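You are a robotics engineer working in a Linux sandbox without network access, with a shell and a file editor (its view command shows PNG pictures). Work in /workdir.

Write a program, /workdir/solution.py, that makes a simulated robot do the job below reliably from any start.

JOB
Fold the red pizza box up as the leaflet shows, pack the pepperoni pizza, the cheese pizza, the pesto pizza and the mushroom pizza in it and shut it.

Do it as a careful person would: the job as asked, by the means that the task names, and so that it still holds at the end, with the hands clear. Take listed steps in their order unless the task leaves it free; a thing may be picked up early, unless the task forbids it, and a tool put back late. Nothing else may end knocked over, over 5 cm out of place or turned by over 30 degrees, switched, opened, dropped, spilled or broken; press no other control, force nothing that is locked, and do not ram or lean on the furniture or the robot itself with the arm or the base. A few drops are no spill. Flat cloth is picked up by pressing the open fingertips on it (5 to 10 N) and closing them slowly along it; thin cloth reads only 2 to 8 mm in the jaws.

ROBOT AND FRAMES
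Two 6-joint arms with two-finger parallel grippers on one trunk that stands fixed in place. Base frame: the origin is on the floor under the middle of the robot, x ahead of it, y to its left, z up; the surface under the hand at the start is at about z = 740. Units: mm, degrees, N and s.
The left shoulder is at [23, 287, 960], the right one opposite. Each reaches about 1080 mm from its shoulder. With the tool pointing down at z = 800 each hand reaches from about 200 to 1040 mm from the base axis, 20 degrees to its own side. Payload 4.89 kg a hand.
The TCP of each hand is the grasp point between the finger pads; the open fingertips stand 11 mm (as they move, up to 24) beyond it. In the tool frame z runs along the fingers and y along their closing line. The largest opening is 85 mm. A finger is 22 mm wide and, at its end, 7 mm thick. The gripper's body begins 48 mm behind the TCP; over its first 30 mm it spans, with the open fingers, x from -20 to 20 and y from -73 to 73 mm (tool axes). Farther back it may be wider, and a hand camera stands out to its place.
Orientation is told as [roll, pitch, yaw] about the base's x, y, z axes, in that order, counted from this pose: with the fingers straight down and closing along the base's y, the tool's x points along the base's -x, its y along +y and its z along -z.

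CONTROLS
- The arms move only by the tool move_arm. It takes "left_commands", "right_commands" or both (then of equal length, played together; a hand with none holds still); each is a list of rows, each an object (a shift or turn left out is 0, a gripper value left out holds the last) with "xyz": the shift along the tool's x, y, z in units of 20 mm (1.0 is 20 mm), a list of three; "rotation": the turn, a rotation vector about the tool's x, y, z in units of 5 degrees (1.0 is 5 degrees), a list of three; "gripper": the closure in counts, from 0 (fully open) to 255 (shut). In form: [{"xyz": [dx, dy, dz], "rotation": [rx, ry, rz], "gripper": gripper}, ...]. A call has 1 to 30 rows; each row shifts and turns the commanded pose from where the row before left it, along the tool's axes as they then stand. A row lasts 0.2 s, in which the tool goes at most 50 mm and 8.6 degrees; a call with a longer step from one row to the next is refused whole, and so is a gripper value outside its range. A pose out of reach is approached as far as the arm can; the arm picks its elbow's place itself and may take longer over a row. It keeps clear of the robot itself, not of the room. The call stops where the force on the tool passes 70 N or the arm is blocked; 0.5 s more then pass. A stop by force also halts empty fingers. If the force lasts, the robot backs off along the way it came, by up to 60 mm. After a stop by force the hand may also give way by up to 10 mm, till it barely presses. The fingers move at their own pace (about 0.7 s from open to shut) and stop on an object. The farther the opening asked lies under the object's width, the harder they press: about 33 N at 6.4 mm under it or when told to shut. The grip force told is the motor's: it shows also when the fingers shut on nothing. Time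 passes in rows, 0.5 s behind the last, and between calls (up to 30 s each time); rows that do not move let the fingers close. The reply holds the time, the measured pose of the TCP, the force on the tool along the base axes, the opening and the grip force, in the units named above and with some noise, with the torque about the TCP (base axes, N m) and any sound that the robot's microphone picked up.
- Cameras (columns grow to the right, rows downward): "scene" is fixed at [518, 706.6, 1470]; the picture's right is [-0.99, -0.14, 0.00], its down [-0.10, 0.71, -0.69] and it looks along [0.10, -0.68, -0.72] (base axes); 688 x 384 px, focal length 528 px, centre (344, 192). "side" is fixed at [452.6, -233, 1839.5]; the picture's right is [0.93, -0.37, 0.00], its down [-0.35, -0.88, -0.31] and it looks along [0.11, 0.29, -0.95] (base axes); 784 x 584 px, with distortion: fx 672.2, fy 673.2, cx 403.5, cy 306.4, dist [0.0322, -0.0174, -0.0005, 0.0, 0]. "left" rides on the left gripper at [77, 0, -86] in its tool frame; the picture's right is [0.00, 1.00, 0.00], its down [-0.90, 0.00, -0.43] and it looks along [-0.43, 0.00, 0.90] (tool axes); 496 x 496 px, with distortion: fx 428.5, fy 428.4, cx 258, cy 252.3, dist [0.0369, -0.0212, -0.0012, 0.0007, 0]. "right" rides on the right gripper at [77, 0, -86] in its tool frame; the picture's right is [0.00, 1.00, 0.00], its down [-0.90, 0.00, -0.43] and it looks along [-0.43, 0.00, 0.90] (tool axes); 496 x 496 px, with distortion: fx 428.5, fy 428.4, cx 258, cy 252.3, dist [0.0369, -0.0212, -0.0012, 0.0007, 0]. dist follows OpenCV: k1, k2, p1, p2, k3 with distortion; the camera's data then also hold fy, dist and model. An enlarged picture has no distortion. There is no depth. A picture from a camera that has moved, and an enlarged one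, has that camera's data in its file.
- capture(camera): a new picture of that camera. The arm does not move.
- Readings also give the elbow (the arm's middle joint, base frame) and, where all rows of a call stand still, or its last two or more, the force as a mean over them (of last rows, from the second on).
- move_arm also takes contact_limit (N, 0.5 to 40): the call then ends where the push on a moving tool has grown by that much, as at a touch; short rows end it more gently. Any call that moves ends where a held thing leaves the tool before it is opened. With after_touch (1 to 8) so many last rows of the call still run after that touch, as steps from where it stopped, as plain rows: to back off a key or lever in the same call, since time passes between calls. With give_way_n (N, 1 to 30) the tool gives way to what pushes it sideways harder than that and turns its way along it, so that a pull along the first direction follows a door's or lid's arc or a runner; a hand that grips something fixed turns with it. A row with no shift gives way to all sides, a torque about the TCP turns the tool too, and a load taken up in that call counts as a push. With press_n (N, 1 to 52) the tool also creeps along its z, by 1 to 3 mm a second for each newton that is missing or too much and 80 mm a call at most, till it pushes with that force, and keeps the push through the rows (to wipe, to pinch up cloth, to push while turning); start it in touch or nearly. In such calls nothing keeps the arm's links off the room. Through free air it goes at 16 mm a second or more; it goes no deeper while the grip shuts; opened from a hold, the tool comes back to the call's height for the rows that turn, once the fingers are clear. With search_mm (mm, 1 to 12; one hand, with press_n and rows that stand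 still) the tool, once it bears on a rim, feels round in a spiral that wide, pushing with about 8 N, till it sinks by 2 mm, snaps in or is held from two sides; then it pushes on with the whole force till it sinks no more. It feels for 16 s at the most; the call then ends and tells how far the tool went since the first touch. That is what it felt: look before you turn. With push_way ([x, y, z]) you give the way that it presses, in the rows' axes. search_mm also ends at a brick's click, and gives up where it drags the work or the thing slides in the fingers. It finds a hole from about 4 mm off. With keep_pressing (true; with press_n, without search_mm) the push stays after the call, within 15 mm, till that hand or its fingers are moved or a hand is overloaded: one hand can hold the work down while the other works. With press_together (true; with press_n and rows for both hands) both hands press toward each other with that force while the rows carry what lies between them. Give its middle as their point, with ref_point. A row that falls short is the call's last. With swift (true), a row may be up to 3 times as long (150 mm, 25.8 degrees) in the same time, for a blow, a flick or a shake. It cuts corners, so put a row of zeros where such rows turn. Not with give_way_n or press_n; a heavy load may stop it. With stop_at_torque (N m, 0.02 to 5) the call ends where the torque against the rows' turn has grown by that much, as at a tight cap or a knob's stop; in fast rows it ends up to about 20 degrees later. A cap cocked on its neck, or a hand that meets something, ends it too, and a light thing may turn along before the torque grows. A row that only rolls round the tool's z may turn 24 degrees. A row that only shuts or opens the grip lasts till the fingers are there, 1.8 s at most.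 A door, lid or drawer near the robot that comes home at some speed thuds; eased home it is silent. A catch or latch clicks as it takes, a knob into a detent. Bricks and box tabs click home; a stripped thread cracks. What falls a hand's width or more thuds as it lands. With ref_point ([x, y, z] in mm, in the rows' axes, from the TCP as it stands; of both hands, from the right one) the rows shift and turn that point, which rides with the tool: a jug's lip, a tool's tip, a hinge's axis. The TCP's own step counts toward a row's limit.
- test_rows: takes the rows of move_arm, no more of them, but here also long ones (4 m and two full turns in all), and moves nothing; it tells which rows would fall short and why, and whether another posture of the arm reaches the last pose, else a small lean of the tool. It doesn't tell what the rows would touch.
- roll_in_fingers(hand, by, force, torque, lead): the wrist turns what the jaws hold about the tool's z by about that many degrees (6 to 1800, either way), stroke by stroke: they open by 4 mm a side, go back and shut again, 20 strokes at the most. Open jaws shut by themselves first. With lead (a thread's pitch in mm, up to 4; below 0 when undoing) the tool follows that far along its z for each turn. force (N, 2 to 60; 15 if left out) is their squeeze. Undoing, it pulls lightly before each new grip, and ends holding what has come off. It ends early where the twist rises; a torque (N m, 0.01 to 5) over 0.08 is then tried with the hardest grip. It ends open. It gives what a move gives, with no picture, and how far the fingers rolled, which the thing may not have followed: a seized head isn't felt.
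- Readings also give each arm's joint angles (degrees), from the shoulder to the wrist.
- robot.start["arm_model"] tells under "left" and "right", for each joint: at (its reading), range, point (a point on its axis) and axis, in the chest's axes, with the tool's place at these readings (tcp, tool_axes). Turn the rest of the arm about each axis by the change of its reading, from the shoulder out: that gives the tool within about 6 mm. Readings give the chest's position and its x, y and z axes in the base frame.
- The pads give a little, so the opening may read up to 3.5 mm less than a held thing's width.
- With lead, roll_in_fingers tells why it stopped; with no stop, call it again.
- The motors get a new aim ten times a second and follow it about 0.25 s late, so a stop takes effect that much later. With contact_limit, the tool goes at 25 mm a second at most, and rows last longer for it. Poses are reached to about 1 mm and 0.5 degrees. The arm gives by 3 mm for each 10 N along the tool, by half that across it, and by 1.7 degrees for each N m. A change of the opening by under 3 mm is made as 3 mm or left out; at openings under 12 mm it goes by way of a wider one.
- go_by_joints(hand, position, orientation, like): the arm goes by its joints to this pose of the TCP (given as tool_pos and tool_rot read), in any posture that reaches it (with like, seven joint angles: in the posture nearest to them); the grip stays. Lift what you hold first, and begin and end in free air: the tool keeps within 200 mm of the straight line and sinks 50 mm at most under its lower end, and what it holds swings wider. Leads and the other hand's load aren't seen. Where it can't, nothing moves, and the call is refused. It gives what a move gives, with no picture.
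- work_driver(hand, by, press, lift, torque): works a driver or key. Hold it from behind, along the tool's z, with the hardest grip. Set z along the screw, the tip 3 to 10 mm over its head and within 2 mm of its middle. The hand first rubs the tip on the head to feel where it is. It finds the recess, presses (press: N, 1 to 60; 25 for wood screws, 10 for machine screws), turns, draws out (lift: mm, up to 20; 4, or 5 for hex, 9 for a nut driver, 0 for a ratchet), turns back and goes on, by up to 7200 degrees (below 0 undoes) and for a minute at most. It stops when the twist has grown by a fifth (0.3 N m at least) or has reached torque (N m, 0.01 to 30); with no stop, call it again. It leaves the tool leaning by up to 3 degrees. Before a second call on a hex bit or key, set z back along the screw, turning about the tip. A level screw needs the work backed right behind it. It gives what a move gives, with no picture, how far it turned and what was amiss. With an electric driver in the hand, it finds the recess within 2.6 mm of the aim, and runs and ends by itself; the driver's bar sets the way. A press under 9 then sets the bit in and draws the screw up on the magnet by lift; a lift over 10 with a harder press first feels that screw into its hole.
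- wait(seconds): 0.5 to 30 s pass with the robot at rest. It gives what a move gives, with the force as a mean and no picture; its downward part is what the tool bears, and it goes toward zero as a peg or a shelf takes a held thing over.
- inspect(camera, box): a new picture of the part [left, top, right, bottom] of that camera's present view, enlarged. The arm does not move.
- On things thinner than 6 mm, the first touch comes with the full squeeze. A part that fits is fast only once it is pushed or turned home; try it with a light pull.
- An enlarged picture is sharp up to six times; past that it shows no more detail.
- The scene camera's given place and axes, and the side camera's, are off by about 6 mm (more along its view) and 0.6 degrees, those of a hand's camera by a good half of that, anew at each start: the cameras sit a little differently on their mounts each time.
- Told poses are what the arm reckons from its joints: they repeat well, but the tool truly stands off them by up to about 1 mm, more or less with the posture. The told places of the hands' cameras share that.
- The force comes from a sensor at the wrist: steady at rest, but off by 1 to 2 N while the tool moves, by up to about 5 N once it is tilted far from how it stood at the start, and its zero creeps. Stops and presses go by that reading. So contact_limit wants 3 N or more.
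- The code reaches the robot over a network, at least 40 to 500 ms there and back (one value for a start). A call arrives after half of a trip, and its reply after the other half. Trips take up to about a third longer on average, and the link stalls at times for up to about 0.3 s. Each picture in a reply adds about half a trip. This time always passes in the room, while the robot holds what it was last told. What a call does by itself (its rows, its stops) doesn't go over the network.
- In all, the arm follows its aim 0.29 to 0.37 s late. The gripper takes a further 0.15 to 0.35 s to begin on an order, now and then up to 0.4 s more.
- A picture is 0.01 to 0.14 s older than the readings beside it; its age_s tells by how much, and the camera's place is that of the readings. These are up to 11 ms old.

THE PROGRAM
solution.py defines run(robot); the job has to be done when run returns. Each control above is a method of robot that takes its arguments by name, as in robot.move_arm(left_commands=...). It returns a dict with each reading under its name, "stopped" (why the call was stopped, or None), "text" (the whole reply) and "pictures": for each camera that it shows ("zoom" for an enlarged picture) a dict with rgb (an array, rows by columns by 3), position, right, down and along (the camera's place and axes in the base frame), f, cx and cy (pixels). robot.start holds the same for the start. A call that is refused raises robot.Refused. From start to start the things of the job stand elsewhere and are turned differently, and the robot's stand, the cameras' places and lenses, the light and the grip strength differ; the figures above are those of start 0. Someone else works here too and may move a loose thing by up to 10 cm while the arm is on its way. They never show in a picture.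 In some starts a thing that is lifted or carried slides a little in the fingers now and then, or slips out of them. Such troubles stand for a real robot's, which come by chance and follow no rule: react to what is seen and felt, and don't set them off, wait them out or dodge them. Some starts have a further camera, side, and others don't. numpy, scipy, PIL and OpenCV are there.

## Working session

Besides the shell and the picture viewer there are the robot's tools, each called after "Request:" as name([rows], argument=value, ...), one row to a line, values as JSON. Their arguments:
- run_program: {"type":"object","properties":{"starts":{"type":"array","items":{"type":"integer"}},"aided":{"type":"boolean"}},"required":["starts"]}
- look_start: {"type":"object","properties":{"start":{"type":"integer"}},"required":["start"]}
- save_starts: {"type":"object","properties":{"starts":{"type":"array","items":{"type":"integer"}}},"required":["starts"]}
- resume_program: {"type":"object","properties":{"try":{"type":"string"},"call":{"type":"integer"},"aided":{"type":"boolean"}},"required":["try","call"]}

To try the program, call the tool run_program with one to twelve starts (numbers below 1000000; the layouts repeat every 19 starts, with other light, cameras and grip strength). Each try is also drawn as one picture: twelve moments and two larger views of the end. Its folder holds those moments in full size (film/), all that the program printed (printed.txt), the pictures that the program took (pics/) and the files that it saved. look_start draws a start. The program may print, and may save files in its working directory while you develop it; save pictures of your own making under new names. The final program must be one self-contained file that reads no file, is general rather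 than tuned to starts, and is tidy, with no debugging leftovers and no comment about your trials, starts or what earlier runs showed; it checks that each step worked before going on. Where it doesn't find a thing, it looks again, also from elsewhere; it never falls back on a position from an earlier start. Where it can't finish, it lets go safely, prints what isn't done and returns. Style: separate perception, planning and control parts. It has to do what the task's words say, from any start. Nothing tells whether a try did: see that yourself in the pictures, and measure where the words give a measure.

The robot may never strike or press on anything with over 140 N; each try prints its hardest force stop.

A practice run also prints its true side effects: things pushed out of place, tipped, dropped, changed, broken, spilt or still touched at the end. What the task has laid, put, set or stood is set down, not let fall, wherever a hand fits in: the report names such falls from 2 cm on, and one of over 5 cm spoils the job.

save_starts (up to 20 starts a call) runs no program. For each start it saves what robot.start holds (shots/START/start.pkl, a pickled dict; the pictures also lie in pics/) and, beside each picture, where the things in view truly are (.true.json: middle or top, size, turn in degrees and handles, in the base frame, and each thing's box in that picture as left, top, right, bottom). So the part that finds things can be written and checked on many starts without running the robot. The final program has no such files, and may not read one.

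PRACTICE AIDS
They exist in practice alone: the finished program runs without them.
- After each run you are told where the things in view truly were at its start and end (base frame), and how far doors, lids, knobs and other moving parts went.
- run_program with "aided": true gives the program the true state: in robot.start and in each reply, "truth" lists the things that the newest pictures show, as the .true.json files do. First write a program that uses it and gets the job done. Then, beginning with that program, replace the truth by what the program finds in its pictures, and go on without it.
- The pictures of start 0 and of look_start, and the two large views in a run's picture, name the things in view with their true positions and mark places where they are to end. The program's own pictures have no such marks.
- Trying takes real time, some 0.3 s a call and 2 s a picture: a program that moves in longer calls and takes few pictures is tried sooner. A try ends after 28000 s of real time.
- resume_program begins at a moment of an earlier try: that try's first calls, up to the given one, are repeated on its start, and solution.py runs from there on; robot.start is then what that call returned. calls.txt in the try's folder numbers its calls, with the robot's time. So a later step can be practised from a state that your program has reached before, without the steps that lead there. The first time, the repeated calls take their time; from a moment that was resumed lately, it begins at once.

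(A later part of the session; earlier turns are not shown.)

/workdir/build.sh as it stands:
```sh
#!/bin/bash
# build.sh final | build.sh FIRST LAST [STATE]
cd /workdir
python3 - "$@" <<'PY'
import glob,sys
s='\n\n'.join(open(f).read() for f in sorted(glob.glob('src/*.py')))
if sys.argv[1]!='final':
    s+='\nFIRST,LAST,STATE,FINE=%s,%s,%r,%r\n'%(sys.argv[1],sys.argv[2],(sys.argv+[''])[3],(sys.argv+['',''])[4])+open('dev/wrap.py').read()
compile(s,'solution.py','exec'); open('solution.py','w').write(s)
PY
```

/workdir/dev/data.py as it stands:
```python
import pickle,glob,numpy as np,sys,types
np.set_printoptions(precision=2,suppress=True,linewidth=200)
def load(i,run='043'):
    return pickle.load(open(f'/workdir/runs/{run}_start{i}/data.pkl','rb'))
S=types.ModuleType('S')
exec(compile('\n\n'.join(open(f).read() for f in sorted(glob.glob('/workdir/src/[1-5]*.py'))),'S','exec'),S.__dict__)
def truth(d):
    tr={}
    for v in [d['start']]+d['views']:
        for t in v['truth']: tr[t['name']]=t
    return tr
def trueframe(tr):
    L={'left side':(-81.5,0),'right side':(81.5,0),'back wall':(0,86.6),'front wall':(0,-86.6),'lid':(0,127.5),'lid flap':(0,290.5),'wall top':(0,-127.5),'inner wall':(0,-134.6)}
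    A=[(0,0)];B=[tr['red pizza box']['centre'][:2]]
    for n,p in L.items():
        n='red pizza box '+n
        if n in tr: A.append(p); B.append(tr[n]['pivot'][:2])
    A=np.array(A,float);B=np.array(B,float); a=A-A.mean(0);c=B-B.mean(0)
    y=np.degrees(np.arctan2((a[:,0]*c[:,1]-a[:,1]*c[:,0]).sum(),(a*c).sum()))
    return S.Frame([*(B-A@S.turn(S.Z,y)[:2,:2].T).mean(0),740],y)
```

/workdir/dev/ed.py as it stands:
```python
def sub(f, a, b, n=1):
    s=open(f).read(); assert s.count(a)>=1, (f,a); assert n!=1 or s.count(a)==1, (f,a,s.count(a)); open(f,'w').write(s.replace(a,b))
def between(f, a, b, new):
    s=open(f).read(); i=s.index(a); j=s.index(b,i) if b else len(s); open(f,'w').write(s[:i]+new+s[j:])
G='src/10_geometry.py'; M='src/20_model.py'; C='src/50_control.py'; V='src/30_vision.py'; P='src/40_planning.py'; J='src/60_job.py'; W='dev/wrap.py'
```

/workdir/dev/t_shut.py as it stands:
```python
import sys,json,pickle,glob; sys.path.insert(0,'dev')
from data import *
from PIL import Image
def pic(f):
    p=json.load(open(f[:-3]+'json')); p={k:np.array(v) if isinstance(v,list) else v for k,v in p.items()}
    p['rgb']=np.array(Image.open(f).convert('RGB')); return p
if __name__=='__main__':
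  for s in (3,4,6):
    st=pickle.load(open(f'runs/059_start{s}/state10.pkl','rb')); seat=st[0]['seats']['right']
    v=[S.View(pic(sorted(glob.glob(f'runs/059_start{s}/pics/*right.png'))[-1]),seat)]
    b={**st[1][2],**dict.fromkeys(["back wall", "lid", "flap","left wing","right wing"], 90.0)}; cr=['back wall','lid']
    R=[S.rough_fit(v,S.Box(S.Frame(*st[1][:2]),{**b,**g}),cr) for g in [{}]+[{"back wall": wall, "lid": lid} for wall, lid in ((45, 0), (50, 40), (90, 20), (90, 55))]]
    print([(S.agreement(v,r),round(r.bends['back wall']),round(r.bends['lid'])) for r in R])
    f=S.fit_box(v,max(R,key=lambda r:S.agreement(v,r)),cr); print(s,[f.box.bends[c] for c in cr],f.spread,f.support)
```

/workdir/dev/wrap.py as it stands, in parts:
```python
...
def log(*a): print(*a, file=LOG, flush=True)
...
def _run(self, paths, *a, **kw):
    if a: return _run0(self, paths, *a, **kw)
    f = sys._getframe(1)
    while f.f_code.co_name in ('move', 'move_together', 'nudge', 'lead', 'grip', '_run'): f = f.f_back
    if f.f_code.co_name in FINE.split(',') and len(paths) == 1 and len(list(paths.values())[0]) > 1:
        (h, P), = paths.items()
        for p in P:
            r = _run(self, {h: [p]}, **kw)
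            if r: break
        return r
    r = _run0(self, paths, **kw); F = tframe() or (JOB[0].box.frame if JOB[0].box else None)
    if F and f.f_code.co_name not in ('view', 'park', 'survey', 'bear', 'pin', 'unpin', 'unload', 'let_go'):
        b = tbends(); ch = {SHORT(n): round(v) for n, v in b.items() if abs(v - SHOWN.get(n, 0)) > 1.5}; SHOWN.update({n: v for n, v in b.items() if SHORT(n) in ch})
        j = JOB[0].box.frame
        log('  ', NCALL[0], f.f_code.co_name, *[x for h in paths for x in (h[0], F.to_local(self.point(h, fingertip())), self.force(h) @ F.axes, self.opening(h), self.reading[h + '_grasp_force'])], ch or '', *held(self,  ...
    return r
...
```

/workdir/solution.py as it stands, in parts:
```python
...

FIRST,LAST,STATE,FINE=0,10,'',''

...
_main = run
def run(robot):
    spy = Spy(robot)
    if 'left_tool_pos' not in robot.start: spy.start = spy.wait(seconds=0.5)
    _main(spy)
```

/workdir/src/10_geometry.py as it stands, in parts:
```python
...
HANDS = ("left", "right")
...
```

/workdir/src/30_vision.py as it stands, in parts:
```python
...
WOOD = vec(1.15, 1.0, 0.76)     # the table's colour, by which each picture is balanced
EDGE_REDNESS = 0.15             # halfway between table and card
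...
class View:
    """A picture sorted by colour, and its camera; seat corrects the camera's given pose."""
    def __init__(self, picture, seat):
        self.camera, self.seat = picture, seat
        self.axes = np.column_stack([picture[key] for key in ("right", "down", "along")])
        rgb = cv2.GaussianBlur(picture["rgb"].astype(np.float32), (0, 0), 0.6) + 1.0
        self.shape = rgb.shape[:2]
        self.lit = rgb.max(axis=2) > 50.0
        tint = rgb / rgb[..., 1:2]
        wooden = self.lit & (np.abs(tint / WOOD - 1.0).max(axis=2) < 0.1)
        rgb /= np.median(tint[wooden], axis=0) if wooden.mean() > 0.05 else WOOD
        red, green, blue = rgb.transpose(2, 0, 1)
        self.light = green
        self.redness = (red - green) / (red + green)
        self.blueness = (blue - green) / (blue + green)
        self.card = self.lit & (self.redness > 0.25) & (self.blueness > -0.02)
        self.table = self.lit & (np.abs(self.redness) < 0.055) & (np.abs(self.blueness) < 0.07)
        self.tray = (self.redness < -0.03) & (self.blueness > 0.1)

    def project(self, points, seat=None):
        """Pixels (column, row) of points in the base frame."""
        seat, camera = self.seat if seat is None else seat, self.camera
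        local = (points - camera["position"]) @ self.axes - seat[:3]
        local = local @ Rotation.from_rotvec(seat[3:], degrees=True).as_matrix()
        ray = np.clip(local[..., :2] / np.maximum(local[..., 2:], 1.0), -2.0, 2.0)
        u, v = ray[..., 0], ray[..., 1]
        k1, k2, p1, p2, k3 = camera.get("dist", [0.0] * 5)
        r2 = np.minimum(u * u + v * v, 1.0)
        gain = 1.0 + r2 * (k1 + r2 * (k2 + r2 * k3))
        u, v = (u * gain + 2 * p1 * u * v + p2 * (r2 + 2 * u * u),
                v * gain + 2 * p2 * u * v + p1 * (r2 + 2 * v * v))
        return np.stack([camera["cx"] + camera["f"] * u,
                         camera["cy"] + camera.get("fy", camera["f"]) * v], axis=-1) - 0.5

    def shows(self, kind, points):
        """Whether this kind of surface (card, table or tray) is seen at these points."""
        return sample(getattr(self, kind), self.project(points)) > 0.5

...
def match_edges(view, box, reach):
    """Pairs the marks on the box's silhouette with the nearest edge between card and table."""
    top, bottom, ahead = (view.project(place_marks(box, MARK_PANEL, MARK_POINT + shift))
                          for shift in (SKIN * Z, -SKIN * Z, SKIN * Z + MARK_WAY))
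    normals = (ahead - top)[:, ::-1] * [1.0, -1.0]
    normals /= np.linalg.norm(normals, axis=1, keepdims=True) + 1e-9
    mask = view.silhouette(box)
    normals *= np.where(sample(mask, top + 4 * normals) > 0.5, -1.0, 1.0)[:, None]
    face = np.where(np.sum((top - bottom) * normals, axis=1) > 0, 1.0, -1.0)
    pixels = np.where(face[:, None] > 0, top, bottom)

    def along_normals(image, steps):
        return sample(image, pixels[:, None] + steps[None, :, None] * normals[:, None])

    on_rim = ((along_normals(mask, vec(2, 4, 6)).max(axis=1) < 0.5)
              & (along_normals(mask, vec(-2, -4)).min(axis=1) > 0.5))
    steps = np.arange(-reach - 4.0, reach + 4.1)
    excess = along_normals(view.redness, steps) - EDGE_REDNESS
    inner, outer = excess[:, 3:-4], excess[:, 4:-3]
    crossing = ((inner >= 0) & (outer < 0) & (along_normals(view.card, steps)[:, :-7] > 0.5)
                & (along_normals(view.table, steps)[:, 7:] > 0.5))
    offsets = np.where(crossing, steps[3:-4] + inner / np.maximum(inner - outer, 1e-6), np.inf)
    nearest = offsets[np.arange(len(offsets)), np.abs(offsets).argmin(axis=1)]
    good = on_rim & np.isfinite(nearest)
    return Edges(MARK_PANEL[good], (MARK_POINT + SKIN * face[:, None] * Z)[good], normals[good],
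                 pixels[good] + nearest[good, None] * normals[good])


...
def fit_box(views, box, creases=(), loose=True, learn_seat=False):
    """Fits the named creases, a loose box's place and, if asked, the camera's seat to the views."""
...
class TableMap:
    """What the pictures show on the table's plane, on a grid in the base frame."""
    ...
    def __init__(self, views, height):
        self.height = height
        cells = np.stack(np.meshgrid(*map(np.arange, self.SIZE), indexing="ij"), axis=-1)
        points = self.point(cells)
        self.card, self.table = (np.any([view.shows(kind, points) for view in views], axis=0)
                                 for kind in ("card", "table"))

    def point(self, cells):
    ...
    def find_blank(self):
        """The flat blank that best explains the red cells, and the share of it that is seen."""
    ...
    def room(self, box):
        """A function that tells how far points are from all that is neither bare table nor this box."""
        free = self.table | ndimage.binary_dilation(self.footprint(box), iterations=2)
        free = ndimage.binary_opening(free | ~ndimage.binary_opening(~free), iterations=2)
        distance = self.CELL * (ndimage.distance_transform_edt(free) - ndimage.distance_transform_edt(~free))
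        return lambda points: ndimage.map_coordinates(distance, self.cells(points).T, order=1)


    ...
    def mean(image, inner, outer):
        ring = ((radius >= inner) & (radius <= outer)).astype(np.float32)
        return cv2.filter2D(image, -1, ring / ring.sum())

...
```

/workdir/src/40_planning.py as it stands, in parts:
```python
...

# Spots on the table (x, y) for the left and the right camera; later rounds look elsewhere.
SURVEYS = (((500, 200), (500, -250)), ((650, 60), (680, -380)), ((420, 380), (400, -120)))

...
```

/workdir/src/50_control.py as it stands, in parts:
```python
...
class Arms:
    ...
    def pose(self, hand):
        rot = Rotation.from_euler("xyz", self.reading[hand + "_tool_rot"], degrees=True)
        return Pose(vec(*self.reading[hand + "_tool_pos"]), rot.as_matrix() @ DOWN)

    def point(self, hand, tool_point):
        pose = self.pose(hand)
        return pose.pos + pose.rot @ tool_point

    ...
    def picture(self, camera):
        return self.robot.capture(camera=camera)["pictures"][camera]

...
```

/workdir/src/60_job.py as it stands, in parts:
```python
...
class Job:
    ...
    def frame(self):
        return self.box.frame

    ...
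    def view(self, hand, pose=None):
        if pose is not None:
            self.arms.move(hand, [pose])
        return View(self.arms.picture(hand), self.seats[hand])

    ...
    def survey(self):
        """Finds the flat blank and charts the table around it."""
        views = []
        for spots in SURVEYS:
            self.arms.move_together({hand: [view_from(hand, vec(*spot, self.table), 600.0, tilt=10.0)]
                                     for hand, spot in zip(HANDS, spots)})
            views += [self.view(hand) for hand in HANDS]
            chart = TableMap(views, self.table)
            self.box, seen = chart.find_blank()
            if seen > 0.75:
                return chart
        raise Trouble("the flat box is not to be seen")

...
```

```bash
cd /workdir && PYTHONPATH=dev python3 - <<'E'
from ed import *
between(V,"        self.lit = rgb.max(axis=2) > 50.0\n","    def project(self, points, seat=None):",'''        self.lit = rgb.max(axis=2) > 50.0
        self.glare = rgb[..., 1] > 235.0
        clipped = np.clip((rgb[..., 0] - 220.0) / 25.0, 0.0, 1.0)
        tint = rgb / rgb[..., 1:2]
        wooden = self.lit & (rgb[..., 0] < 250.0) & (np.abs(tint / WOOD - 1.0).max(axis=2) < 0.1)
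        rgb /= np.median(tint[wooden], axis=0) if wooden.mean() > 0.05 else WOOD
        red, green, blue = rgb.transpose(2, 0, 1)
        self.light = green
        self.redness = (red - green) / (red + green)
        self.blueness = (blue - green) / (blue + green)
        # Where the red channel is at its limit the card is redder than it reads.
        self.card_tone = self.redness + 1.6 * clipped * np.maximum(self.redness - 0.04, 0.0)
        self.card = self.lit & (self.card_tone > 0.25) & (self.blueness > -0.02)
        self.wood = self.lit & ~self.glare & (np.abs(self.redness) < 0.055) & (np.abs(self.blueness) < 0.07)
        self.table = self.wood | self.glare
        self.tray = ~self.glare & (self.redness < -0.03) & (self.blueness > 0.1)

''')
sub(V,"along_normals(view.redness, steps) - EDGE_REDNESS","along_normals(view.card_tone, steps) - EDGE_REDNESS")
sub(V,'''"""Whether this kind of surface (card, table or tray) is seen at these points."""''','''"""Whether this kind of surface (card, wood, glare, table or tray) is seen at these points."""''')
sub(V,'''        self.card, self.table = (np.any([view.shows(kind, points) for view in views], axis=0)
                                 for kind in ("card", "table"))
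''','''        self.card, wood, glare, tray = (np.any([view.shows(kind, points) for view in views], axis=0)
                                        for kind in ("card", "wood", "glare", "tray"))
        self.table = wood | (glare & ~tray)
''')
sub(P,'''# Spots on the table (x, y) for the left and the right camera; later rounds look elsewhere.
SURVEYS = (((500, 200), (500, -250)), ((650, 60), (680, -380)), ((420, 380), (400, -120)))''','''# Spots on the table (x, y) for the left and the right camera; each round looks elsewhere.
SURVEYS = (((500, 200), (500, -250)), ((480, 460), (600, 20)), ((650, 60), (680, -380)), ((420, 380), (400, -120)))''')
sub(J,"            if seen > 0.75:","            if seen > 0.75 and len(views) > len(HANDS):")
E
sed -n 12,45p src/30_vision.py; grep -n "def between" -A8 dev/ed.py
cat > dev/t_expo.py <<'E'
import sys; sys.path.insert(0,'dev')
from t_shut import *
import cv2
fs=sorted(glob.glob('runs/061_start10/pics/*left.png'))+['shots/%d/pics/000_left.png'%i for i in (105,120,130,12,100,117)]+['shots/%d/pics/000_right.png'%i for i in (130,11)]
T=[]
for f in fs:
    v=S.View(pic(f),np.zeros(6)); im=np.zeros(v.shape+(3,),np.uint8); im[v.wood]=(120,170,200); im[v.glare]=255; im[v.card]=(0,0,220); im[v.tray]=(255,100,0); T.append(cv2.resize(im,(260,260),interpolation=cv2.INTER_AREA))
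cv2.imwrite('dev/m.png',np.vstack([np.hstack(T[:6]),np.hstack(T[6:12])]))
vs=[S.View(pic(f),np.zeros(6)) for f in sorted(glob.glob('runs/061_start10/pics/00[2-7]_*.png'))]
ch=S.TableMap(vs,740.); b,seen=ch.find_blank(); print(b.frame.origin,b.frame.yaw,seen)
f=S.fit_box(vs[::2],b); print(f.box.frame.origin,f.box.frame.yaw,f.support)
E
python3 dev/t_expo.py
```

```text
    def __init__(self, picture, seat):
        self.camera, self.seat = picture, seat
        self.axes = np.column_stack([picture[key] for key in ("right", "down", "along")])
        rgb = cv2.GaussianBlur(picture["rgb"].astype(np.float32), (0, 0), 0.6) + 1.0
        self.shape = rgb.shape[:2]
        self.lit = rgb.max(axis=2) > 50.0
        self.glare = rgb[..., 1] > 235.0
        clipped = np.clip((rgb[..., 0] - 220.0) / 25.0, 0.0, 1.0)
        tint = rgb / rgb[..., 1:2]
        wooden = self.lit & (rgb[..., 0] < 250.0) & (np.abs(tint / WOOD - 1.0).max(axis=2) < 0.1)
        rgb /= np.median(tint[wooden], axis=0) if wooden.mean() > 0.05 else WOOD
        red, green, blue = rgb.transpose(2, 0, 1)
        self.light = green
        self.redness = (red - green) / (red + green)
        self.blueness = (blue - green) / (blue + green)
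        # Where the red channel is at its limit the card is redder than it reads.
        self.card_tone = self.redness + 1.6 * clipped * np.maximum(self.redness - 0.04, 0.0)
        self.card = self.lit & (self.card_tone > 0.25) & (self.blueness > -0.02)
        self.wood = self.lit & ~self.glare & (np.abs(self.redness) < 0.055) & (np.abs(self.blueness) < 0.07)
        self.table = self.wood | self.glare
        self.tray = ~self.glare & (self.redness < -0.03) & (self.blueness > 0.1)

    def project(self, points, seat=None):
        """Pixels (column, row) of points in the base frame."""
        seat, camera = self.seat if seat is None else seat, self.camera
        local = (points - camera["position"]) @ self.axes - seat[:3]
        local = local @ Rotation.from_rotvec(seat[3:], degrees=True).as_matrix()
        ray = np.clip(local[..., :2] / np.maximum(local[..., 2:], 1.0), -2.0, 2.0)
        u, v = ray[..., 0], ray[..., 1]
        k1, k2, p1, p2, k3 = camera.get("dist", [0.0] * 5)
        r2 = np.minimum(u * u + v * v, 1.0)
        gain = 1.0 + r2 * (k1 + r2 * (k2 + r2 * k3))
        u, v = (u * gain + 2 * p1 * u * v + p2 * (r2 + 2 * u * u),
3:def between(f, a, b, new):
4-    s=open(f).read(); i=s.index(a); j=s.index(b,i) if b else len(s); open(f,'w').write(s[:i]+new+s[j:])
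5-G='src/10_geometry.py'; M='src/20_model.py'; C='src/50_control.py'; V='src/30_vision.py'; P='src/40_planning.py'; J='src/60_job.py'; W='dev/wrap.py'
[588.  56. 740.] 0.0 0.984696108439003
[586.32  56.3  740.  ] -0.8343402692939135 [243, 197]
```

View /workdir/dev/m.png

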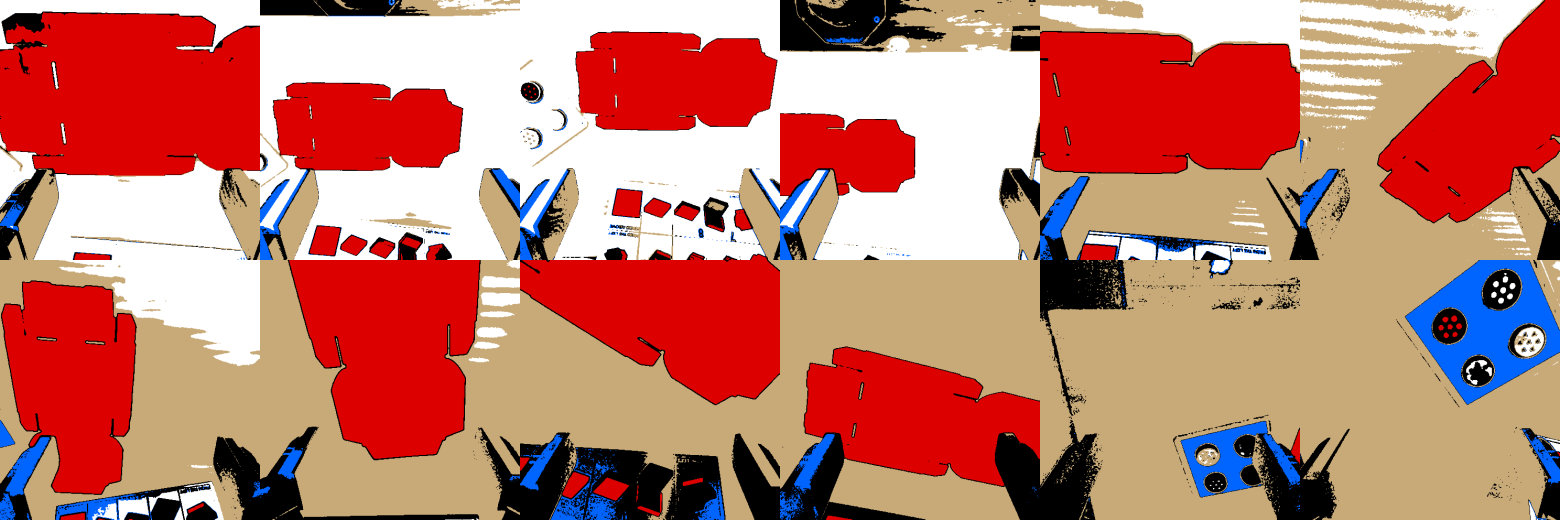

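```bash
cd /workdir && PYTHONPATH=dev python3 - <<'E'
from ed import *
sub(V,'''        self.lit = rgb.max(axis=2) > 50.0
        self.glare = rgb[..., 1] > 235.0
''','''        rows, columns = np.indices(self.shape)
        fingers = (rows - picture["cy"] > 0.13 * picture["f"]) & (abs(columns - picture["cx"]) > 0.31 * picture["f"])
        self.lit = ~fingers & (rgb.max(axis=2) > 50.0)
        self.glare = self.lit & (rgb[..., 1] > 235.0)
''')
sub(V,"self.tray = ~self.glare &","self.tray = ~fingers & ~self.glare &")
sub(W,"    if F and f.f_code.co_name not in (","""    if 'dev' in FINE:
        for h in paths:
            p, a = self.pose(h), self.aim[h]
            log('      dev', f.f_code.co_name, h[0], p.pos - a.pos, np.round(Rotation.from_matrix(p.rot @ a.rot.T).as_rotvec(degrees=True), 2).tolist(), [l[:100] for l in self.reading['text'].split('\\n') if ':' not in l[:32] and 'as was asked' not in l and l.strip()])
    if F and f.f_code.co_name not in (""")
E
./build.sh 0 1 '' dev
```

```text
(no output)
```

Request:
run_program(starts=[9], aided=true)

```text
start 9: the program ran to its end; ended at 96 s after 35 calls; force stops 0; side effects: none; picture: runs/064_start9/film.png
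truly, at the start (base frame, mm): red pizza box middle [433.0, 140.0, 741.0], turned -92.0 degrees; pepperoni pizza middle [539.0, -317.0, 753.0], turned 83.0 degrees; red pizza box inside top [435.0, 140.0, 743.0], turned -92.0 degrees; cheese pizza middle [550.0, -229.0, 753.0], turned 123.0 degrees; pesto pizza middle [452.0, -306.0, 753.0], turned 163.0 degrees; mushroom pizza middle [463.0, -218.0, 753.0], turned -157.0 degrees; red pizza box lid middle [642.0, 133.0, 741.0], turned to 0.0 degrees (shut 90.0, open 0.0); red pizza box left lid wing middle [648.0, 225.0, 741.0], turned to 0.0 degrees (shut 90.0, open 0.0); red pizza box lid flap middle [739.0, 129.0, 741.0], turned to 0.0 degrees (shut 90.0, open 0.0); red pizza box right lid wing middle [641.0, 40.0, 741.0], turned to 0.0 degrees (shut 90.0, open 0.0); red pizza box back wall middle [540.0, 136.0, 741.0], turned to -0.0 degrees (shut 90.0, open 0.0); red pizza box left back ear middle [543.0, 238.0, 741.0], turned to 0.0 degrees (shut 90.0, open 0.0); red pizza box right back ear middle [536.0, 34.0, 741.0], turned to 0.0 degrees (shut 90.0, open 0.0); pizza project tray middle [501.0, -268.0, 748.0], turned 83.0 degrees; pizza box leaflet middle [897.0, -28.0, 873.0], turned -101.0 degrees; red pizza box left side middle [436.0, 242.0, 741.0], turned to 0.0 degrees (shut 90.0, open 0.0)
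truly, at the end (base frame, mm): red pizza box middle [556.0, 228.0, 742.0], turned -56.0 degrees; pepperoni pizza middle [539.0, -317.0, 753.0], turned 83.0 degrees; red pizza box inside top [557.0, 229.0, 743.0], turned -56.0 degrees; cheese pizza middle [550.0, -229.0, 753.0], turned 123.0 degrees; pesto pizza middle [452.0, -306.0, 753.0], turned 163.0 degrees; mushroom pizza middle [463.0, -218.0, 753.0], turned -157.0 degrees; red pizza box left back ear middle [587.0, 372.0, 742.0], turned to 0.0 degrees (shut 90.0, open 0.0); red pizza box right side middle [613.0, 144.0, 742.0], turned to 0.0 degrees (shut 90.0, open 0.0); red pizza box left lid wing middle [680.0, 424.0, 742.0], turned to -0.0 degrees (shut 90.0, open 0.0); red pizza box right back ear middle [701.0, 203.0, 742.0], turned to 0.0 degrees (shut 90.0, open 0.0); red pizza box back wall middle [645.0, 288.0, 742.0], turned to -0.0 degrees (shut 90.0, open 0.0); red pizza box lid middle [730.0, 345.0, 742.0], turned to 0.0 degrees (shut 90.0, open 0.0); red pizza box right front ear middle [523.0, 83.0, 742.0], turned to 0.0 degrees (shut 90.0, open 0.0); red pizza box left side middle [499.0, 313.0, 742.0], turned to 0.0 degrees (shut 90.0, open 0.0); red pizza box front wall middle [467.0, 168.0, 742.0], turned to 0.0 degrees (shut 90.0, open 0.0); red pizza box right lid wing middle [784.0, 270.0, 742.0], turned to -0.0 degrees (shut 90.0, open 0.0)
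truly, parts that move: red pizza box lid turns from 90 (shut) to 0 (open) degrees: 0 at the start, 0 to 0 on the way, 0 at the end; red pizza box left lid wing turns from 90 (shut) to 0 (open) degrees: 0 at the start, 0 to 0 on the way, -0 at the end; red pizza box lid flap turns from 90 (shut) to 0 (open) degrees: 0 at the start, 0 to 0 on the way, -0 at the end; red pizza box right lid wing turns from 90 (shut) to 0 (open) degrees: 0 at the start, 0 to 0 on the way, -0 at the end; red pizza box back wall turns from 90 (shut) to 0 (open) degrees: -0 at the start, -0 to -0 on the way, -0 at the end; red pizza box left back ear turns from 90 (shut) to 0 (open) degrees: 0 at the start, 0 to 0 on the way, 0 at the end; red pizza box right back ear turns from 90 (shut) to 0 (open) degrees: 0 at the start, 0 to 0 on the way, 0 at the end; red pizza box left side turns from 90 (shut) to 0 (open) degrees: 0 at the start, 0 to 0 on the way, 0 at the end
Not done: laying the box ready, folding the sides; the arm was stopped (out of reach).
```

```bash
cd /workdir && grep -E "dev|STEP" runs/062_start9/log.txt | cut -c7-150 | head -75
```

```text
grep: runs/062_start9/log.txt: No such file or directory
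```

```bash
cd /workdir && cut -c1-190 runs/064_start9/log.txt | head -60; python3 - <<'E'
import sys; sys.path.insert(0,'dev')
from t_shut import *
import cv2
fs=sorted(glob.glob('runs/064_start9/pics/*.png')); fs=[f for f in fs if '000_' not in f][:4]
vs=[S.View(pic(f),np.zeros(6)) for f in fs]
ch=S.TableMap(vs,740.); b,seen=ch.find_blank(); room=ch.room(b)
im=np.zeros(ch.SIZE+(3,),np.uint8); im[ch.table]=(160,200,220); im[ch.card]=(0,0,200)
cells=np.stack(np.meshgrid(*map(np.arange, ch.SIZE), indexing="ij"), axis=-1); r=room(ch.point(cells).reshape(-1,3)).reshape(ch.SIZE)
im2=cv2.cvtColor(np.clip(r*3,0,255).astype(np.uint8),cv2.COLOR_GRAY2BGR)
top=cv2.resize(np.hstack([im[::-1,::-1],im2[::-1,::-1]]),(1200,438))
cv2.imwrite('dev/m.png',np.vstack([top,np.hstack([cv2.resize(cv2.imread(f),(300,300)) for f in fs])]))
E
```

```text
STEP 0 laying the box ready call 0 t 0.0 [432.8 139.9 740. ] -92.1 {}
      dev survey l [ 0.3 -0.1 -0.5] [0.1, -0.1, 0.08] ["left joints allow a turn about the tool's z of: [180.0, -160.0]", "right joints allow a turn about the tool's z of: [170.0, -180.0]"]
      dev survey r [ 0.3  0.2 -0.6] [0.1, 0.1, 0.08] ["left joints allow a turn about the tool's z of: [180.0, -160.0]", "right joints allow a turn about the tool's z of: [170.0, -180.0]"]
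      dev survey l [ 0.3 -0.5 -0.1] [0.0, -0.1, -0.0] ["left joints allow a turn about the tool's z of: [150.0, -190.0]", "right joints allow a turn about the tool's z of: [150.0, -200.0]"]
      dev survey r [-0.4  0.1 -0.1] [0.1, 0.1, 0.08] ["left joints allow a turn about the tool's z of: [150.0, -190.0]", "right joints allow a turn about the tool's z of: [150.0, -200.0]"]
      dev park r [ 0.2  0.  -0.6] [0.1, 0.2, 0.2] ["right joints allow a turn about the tool's z of: [180.0, -160.0]"]
      dev view l [-0.1 -1.   0. ] [0.05, 0.22, -0.08] ["left joints allow a turn about the tool's z of: [120.0, -220.0]"]
      dev view l [ 0.2 -0.7  0. ] [-0.05, -0.21, 0.13] ["left joints allow a turn about the tool's z of: [120.0, -220.0]"]
      dev view l [ 0.8 -0.7  0.3] [-0.0, -0.1, -0.1] ["left joints allow a turn about the tool's z of: [190.0, -160.0]"]
      dev view l [ 0.6 -0.2  0.6] [-0.15, -0.17, -0.18] ["left joints allow a turn about the tool's z of: [260.0, -80.0]"]
      dev view l [-0.2 -0.4  0.1] [-0.24, -0.13, -0.13] ["left joints allow a turn about the tool's z of: [250.0, -100.0]"]
      dev view l [ 0.2 -0.8  0.1] [0.1, -0.0, -0.28] ["left joints allow a turn about the tool's z of: [190.0, -150.0]"]
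 FIT learn_seat err [-0.7  1.1] 0.1  sp [0.1 0.1 0. ] [112, 138, 200, 151, 121, 186] [ 2.   2.8  0.8 -0.1 -0.  -0.2]
      dev reach_over l [ 0.9 -0.9 -0.2] [-0.01, -0.2, -0.06] ["left joints allow a turn about the tool's z of: [80.0, -260.0]"]
   20 reach_over l [-126.1  150.7   58.2] [-0.4  0.5  0.3] 0.0 14.1  box [ 0.8 -1. ] -0.1
      dev reach_over r [0.9 0.5 0.6] [0.0, 0.1, 0.04] ["right joints allow a turn about the tool's z of: [50.0, -290.0]"]
   21 reach_over r [124.5 150.9  59. ] [-0.1 -0.1 -0.2] 0.0 19.6  box [ 0.8 -1. ] -0.1
 FIT reach_over err [-0.   1.2] 0.3  sp [0.3 0.2 0.1] [39] 
      dev slide l [ 0.8 -0.9  0. ] [-0.01, -0.2, -0.06] ["left joints allow a turn about the tool's z of: [80.0, -260.0]", "right joints allow a turn about the tool's z of: [50.0, -290.0]"]
      dev slide r [0.5 0.5 0.4] [0.01, 0.2, 0.04] ["left joints allow a turn about the tool's z of: [80.0, -260.0]", "right joints allow a turn about the tool's z of: [50.0, -290.0]"]
   23 slide l [-126.1  150.6   10.4] [0.1 0.6 0.4] 0.0 14.0 r [124.6 150.4  10.8] [ 0.  0. -0.] 0.0 19.2  box [ 0.8 -1. ] -0.1
   # stopped in row 10 (left hand): the force on the tool changed by as much as was asked; the commanded pose now lies on the row's line, as far along as the tool got
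      dev touch l [0. 0. 0.] [-0.01, -0.2, -0.06] ["left joints allow a turn about the tool's z of: [80.0, -260.0]"]
   24 touch l [-125.9  150.8   -0.1] [0.1 0.1 0.9] 0.0 14.5  box [ 0.8 -1. ] -0.1
   # stopped in row 10 (right hand): the force on the tool changed by as much as was asked; the commanded pose now lies on the row's line, as far along as the tool got
      dev touch r [0. 0. 0.] [-0.09, 0.2, 0.04] ["right joints allow a turn about the tool's z of: [50.0, -290.0]"]
   25 touch r [124.6 150.3  -1. ] [-0.3 -0.5  0.5] 0.0 19.7  box [ 0.8 -1. ] -0.1
   # right hand out of reach, approached as far as the arm can: row 9 (row 9: joint 3 at its end (1 is at the shoulder); short by 4.0 mm and 0.0 degrees)
      dev slide l [0. 0. 0.] [0.0, 0.0, 0.0] ['right hand out of reach, approached as far as the arm can: row 9 (row 9: joint 3 at its end (1 is at', "left joints allow a turn about the tool
      dev slide r [0. 0. 0.] [0.0, 0.0, 0.0] ['right hand out of reach, approached as far as the arm can: row 9 (row 9: joint 3 at its end (1 is at', "left joints allow a turn about the tool
   32 slide l [-104.8  138.6   -0.2] [ 1.7 -0.5  3. ] 0.0 14.2 r [106.6 139.1  -1.1] [-0.1 -0.7  0.1] 0.0 19.1  box [-91.9 119.1] 36.1
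   # right hand out of reach, approached as far as the arm can: row 2 (row 2: joint 3 at its end (1 is at the shoulder); short by 28.0 mm and 0.0 degrees)
      dev slide l [0. 0. 0.] [0.0, 0.0, 0.0] ['right hand out of reach, approached as far as the arm can: row 2 (row 2: joint 3 at its end (1 is at', "left joints allow a turn about the tool
      dev slide r [0. 0. 0.] [0.0, 0.0, 0.0] ['right hand out of reach, approached as far as the arm can: row 2 (row 2: joint 3 at its end (1 is at', "left joints allow a turn about the tool
   33 slide l [-105.3  138.4   73.4] [-0.   0.1  0.2] 0.0 14.5 r [106.6 137.4  45.3] [ 0.2 -0.1  0.2] 0.0 19.4  box [-91.9 119.1] 36.1
      dev let_go l [ 0.3 -1.   0. ] [0.0, 0.0, 0.0] ["left joints allow a turn about the tool's z of: [100.0, -240.0]"]
      dev let_go r [0.9 0.7 0.7] [0.0, 0.0, 0.0] ["right joints allow a turn about the tool's z of: [80.0, -260.0]"]
```

View /workdir/dev/m.png

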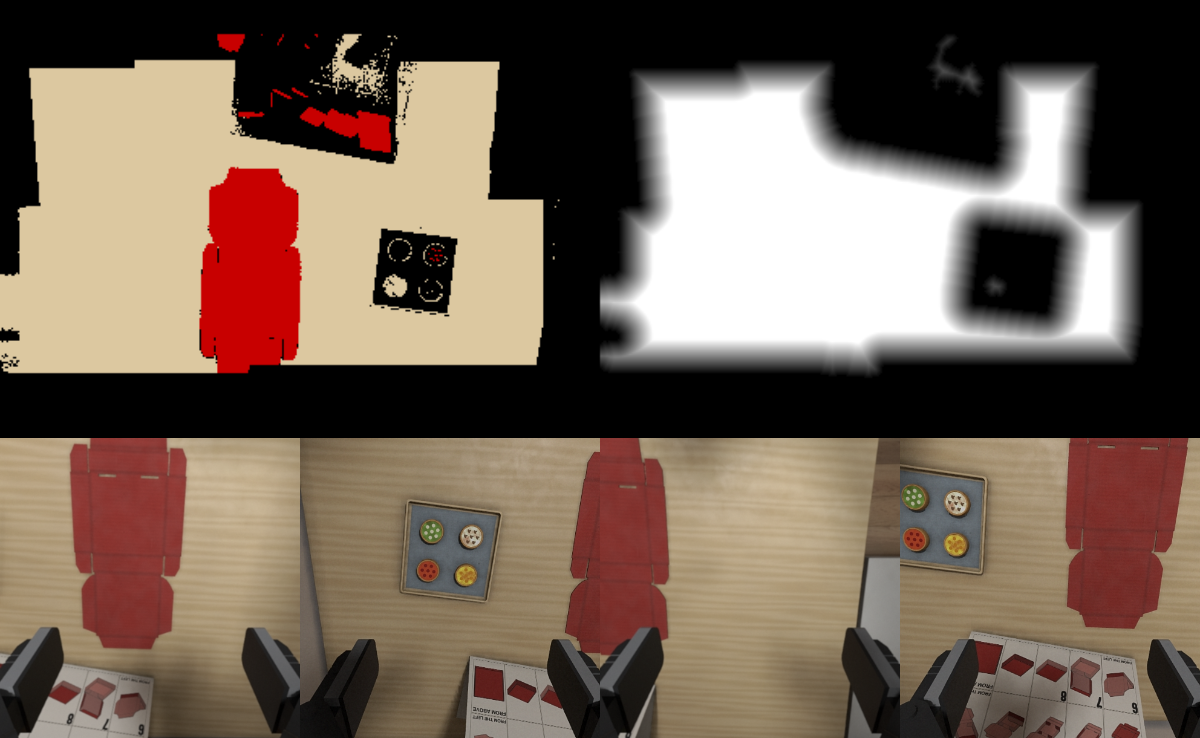

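```bash
cd /workdir && python3 - <<'E'
s=open('runs/061_start9/solution.py').read()
s=s.replace("FIRST,LAST,STATE,FINE=0,10,'',''","FIRST,LAST,STATE,FINE=0,0,'',''")
s=s.replace("    if F and f.f_code.co_name not in (","""    if 1:
        for h in paths:
            p, a = self.pose(h), self.aim[h]
            log('      dev', NCALL[0], f.f_code.co_name, h[0], a.pos, p.pos - a.pos, np.round(Rotation.from_matrix(p.rot @ a.rot.T).as_rotvec(degrees=True), 2).tolist(), [l[:200] for l in self.reading['text'].split('\\n') if ':' not in l[:32] and 'as was asked' not in l and 'allow' not in l and l.strip()] or '')
    if F and f.f_code.co_name not in (""")
s=s.replace("    _main(spy)","    _main(spy)")
open('solution.py','w').write(s)
E
```

```text
(no output)
```

Request:
run_program(starts=[9], aided=true)

```text
start 9: the program ran to its end; ended at 209 s after 88 calls; force stops 0; side effects: none; picture: runs/065_start9/film.png
truly, at the start (base frame, mm): red pizza box middle [433.0, 140.0, 741.0], turned -92.0 degrees; pepperoni pizza middle [539.0, -317.0, 753.0], turned 83.0 degrees; red pizza box inside top [435.0, 140.0, 743.0], turned -92.0 degrees; cheese pizza middle [550.0, -229.0, 753.0], turned 123.0 degrees; pesto pizza middle [452.0, -306.0, 753.0], turned 163.0 degrees; mushroom pizza middle [463.0, -218.0, 753.0], turned -157.0 degrees; red pizza box lid middle [642.0, 133.0, 741.0], turned to 0.0 degrees (shut 90.0, open 0.0); red pizza box left lid wing middle [648.0, 225.0, 741.0], turned to 0.0 degrees (shut 90.0, open 0.0); red pizza box lid flap middle [739.0, 129.0, 741.0], turned to 0.0 degrees (shut 90.0, open 0.0); red pizza box right lid wing middle [641.0, 40.0, 741.0], turned to 0.0 degrees (shut 90.0, open 0.0); red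 pizza box back wall middle [540.0, 136.0, 741.0], turned to -0.0 degrees (shut 90.0, open 0.0); red pizza box left back ear middle [543.0, 238.0, 741.0], turned to 0.0 degrees (shut 90.0, open 0.0); red pizza box right back ear middle [536.0, 34.0, 741.0], turned to 0.0 degrees (shut 90.0, open 0.0); pizza project tray middle [501.0, -268.0, 748.0], turned 83.0 degrees; pizza box leaflet middle [897.0, -28.0, 873.0], turned -101.0 degrees; red pizza box left side middle [436.0, 242.0, 741.0], turned to 0.0 degrees (shut 90.0, open 0.0)
truly, at the end (base frame, mm): red pizza box middle [589.0, 60.0, 742.0], turned 0.0 degrees; pepperoni pizza middle [539.0, -317.0, 753.0], turned 83.0 degrees; red pizza box inside top [589.0, 62.0, 743.0], turned 0.0 degrees; cheese pizza middle [550.0, -229.0, 753.0], turned 123.0 degrees; pesto pizza middle [452.0, -306.0, 753.0], turned 163.0 degrees; mushroom pizza middle [463.0, -218.0, 753.0], turned -157.0 degrees; red pizza box left back ear middle [488.0, 167.0, 742.0], turned to 0.1 degrees (shut 90.0, open 0.0); red pizza box left side middle [487.0, 61.0, 742.0], turned to 0.0 degrees (shut 90.0, open 0.0); red pizza box back wall middle [590.0, 168.0, 742.0], turned to -0.0 degrees (shut 90.0, open 0.0); red pizza box left lid wing middle [497.0, 273.0, 741.0], turned to 0.0 degrees (shut 90.0, open 0.0); red pizza box lid middle [590.0, 270.0, 741.0], turned to 0.0 degrees (shut 90.0, open 0.0); red pizza box left front ear middle [487.0, -48.0, 742.0], turned to 0.0 degrees (shut 90.0, open 0.0); red pizza box right back ear middle [691.0, 166.0, 742.0], turned to 0.0 degrees (shut 90.0, open 0.0); red pizza box right side middle [691.0, 60.0, 742.0], turned to 0.0 degrees (shut 90.0, open 0.0); red pizza box front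 wall middle [589.0, -47.0, 742.0], turned to 0.0 degrees (shut 90.0, open 0.0); pizza project tray middle [501.0, -268.0, 748.0], turned 83.0 degrees
truly, parts that move: red pizza box lid turns from 90 (shut) to 0 (open) degrees: 0 at the start, 0 to 0 on the way, 0 at the end; red pizza box left lid wing turns from 90 (shut) to 0 (open) degrees: 0 at the start, 0 to 0 on the way, 0 at the end; red pizza box lid flap turns from 90 (shut) to 0 (open) degrees: 0 at the start, 0 to 0 on the way, 0 at the end; red pizza box right lid wing turns from 90 (shut) to 0 (open) degrees: 0 at the start, 0 to 0 on the way, 0 at the end; red pizza box back wall turns from 90 (shut) to 0 (open) degrees: -0 at the start, -0 to -0 on the way, -0 at the end; red pizza box left back ear turns from 90 (shut) to 0 (open) degrees: 0 at the start, 0 to 0.1 on the way, 0.1 at the end; red pizza box right back ear turns from 90 (shut) to 0 (open) degrees: 0 at the start, 0 to 0 on the way, 0 at the end; red pizza box left side turns from 90 (shut) to 0 (open) degrees: 0 at the start, 0 to 0 on the way, 0 at the end
The box is folded, packed and shut.
```

```bash
cd /workdir && d=$(ls -dt runs/*_start9 | head -1); echo $d; grep -E "dev|STEP" $d/log.txt | cut -c11-250 | tail -42
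```

```text
runs/065_start9
29 slide l [566.9 301.9 766.4] [-0.  -2.4  0. ] [-0.06, -0.08, -0.13] 
29 slide r [748.8 157.9 766.4] [-2.4 -0.2 -0.3] [0.0, -0.0, 0.07] 
30 slide l [566.9 301.9 916.4] [-0.5 -2.  -0.2] [-0.06, -0.08, -0.13] 
30 slide r [748.8 157.9 916.4] [-2.  -0.7  0. ] [0.0, -0.0, 0.07] 
31 survey l [ 493.3  200.  1238.2] [-1.7 -2.  -0.7] [-0.1, -0.1, -0.28] 
31 survey r [ 493.3 -250.  1238.2] [-1.9 -0.5 -0.2] [0.2, -0.1, -0.23] 
34 park r [ 480. -330. 1100.] [-2.1 -0.9  0. ] [-0.1, 0.0, -0.2] 
35 view l [547.8  85.4 971.1] [-0.7 -1.9  0.1] [0.15, -0.17, 0.08] 
37 view l [701.7 198.7 962.3] [-1.  -1.7 -0.4] [-0.05, -0.21, 0.03] 
39 view l [ 656.4  174.4 1096.9] [-0.9 -1.3  0.2] [-0.0, -0.2, 0.0] 
41 view l [686.2 263.4 971.1] [-0.3 -2.6 -0.2] [0.02, -0.31, -0.17] 
43 view l [563.2 150.1 962.3] [-0.4 -2.1 -0.7] [-0.15, -0.16, -0.03] 
45 view l [ 537.5  174.4 1008.9] [-0.8 -2.3 -0.5] [0.1, -0.1, -0.08] 
47 reach_over l [563.1 313.5 822.4] [ 0.5 -1.9 -0.6] [-0.11, -0.3, -0.16] 
48 reach_over r [551.9 -66.4 822.4] [-2.4  0.   0. ] [0.06, 0.08, 0.24] 
50 slide l [563.1 313.5 774.4] [ 1.  -2.1 -0.4] [-0.11, -0.3, -0.16] 
50 slide r [551.9 -66.4 774.4] [-2.  -0.1  0.3] [0.06, 0.08, 0.24] 
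51 touch l [564.  311.1 763.8] [0. 0. 0.] [-0.11, -0.3, -0.16] 
52 touch r [549.7 -66.6 763.4] [0. 0. 0.] [0.06, 0.08, 0.24] 
58 slide l [484.  198.8 762.4] [ 0.9 -0.4  1.6] [-0.3, -0.3, 0.5] 
58 slide r [681.  -82.6 762.4] [ 1.2 -0.4  0.7] [0.2, 0.2, 0.4] 
59 slide l [474.  203.8 766.4] [ 1.2  0.8 -0.6] [-0.2, -0.3, 0.5] 
59 slide r [687.  -88.6 766.4] [ 1.4  0.5 -1.5] [0.3, 0.2, 0.5] 
60 slide l [474.  203.8 916.4] [ 0.4  0.9 -0.4] [-0.2, -0.2, 0.5] 
60 slide r [687.  -88.6 916.4] [ 1.1  0.6 -1. ] [0.3, 0.2, 0.5] 
61 park l [ 480.  450. 1100.] [-1.3  1.3 -0.6] [-0.2, -0.2, 0.5] 
62 view r [590.9  16.5 971.1] [ 0.6 -0.4 -0.6] [0.22, -0.04, 0.99] 
64 view r [606.4 178.9 962.3] [-1.9 -0.5 -0.4] [0.14, 0.23, 0.77] 
66 view r [ 584.    90.1 1096.9] [-0.4 -0.9 -0.2] [0.19, 0.3, 0.65] 
68 view r [566.1 211.7 971.1] [-2.3 -1.  -0.4] [0.07, -0.12, 0.81] 
70 view r [606.4  81.1 962.3] [-0.3 -0.3 -0.3] [0.14, 0.16, 0.73] 
72 view r [ 511.4  130.  1008.9] [-1.5 -1.6 -0.4] [0.2, 0.1, 0.73] 
74 park r [ 480. -330. 1100.] [ 4.1 -1.9 -1.3] [0.1, 0.1, 0.8] 
75 view l [591.1  16.2 971.1] [0.7 1.3 0.8] [-0.02, -0.31, 0.47] 
77 view l [607.2 178.6 962.3] [0.2 2.  1. ] [-0.14, -0.23, 0.43] 
79 view l [ 630.9  129.7 1096.9] [-0.3  1.8  1.3] [-0.1, -0.2, 0.03] 
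81 view l [591.8 243.2 971.1] [0.1 1.7 0.9] [-0.17, -0.26, 0.13] 
83 view l [606.5  80.8 962.3] [1.5 1.5 1.3] [-0.17, -0.25, 0.2] 
85 view l [ 511.9  129.7 1008.9] [0.5 1.2 0.1] [-0.2, -0.3, 0.26] 
 call 86 t 205.3 [589.2  60.4 740. ] -0.2 {}
87 let_go l [ 511.9  129.7 1040. ] [0.6 1.3 0.3] [-0.2, -0.3, 0.26] 
88 let_go r [ 480. -330. 1100.] [ 4.1 -1.5 -1. ] [-0.0, 0.1, 0.8] 
```

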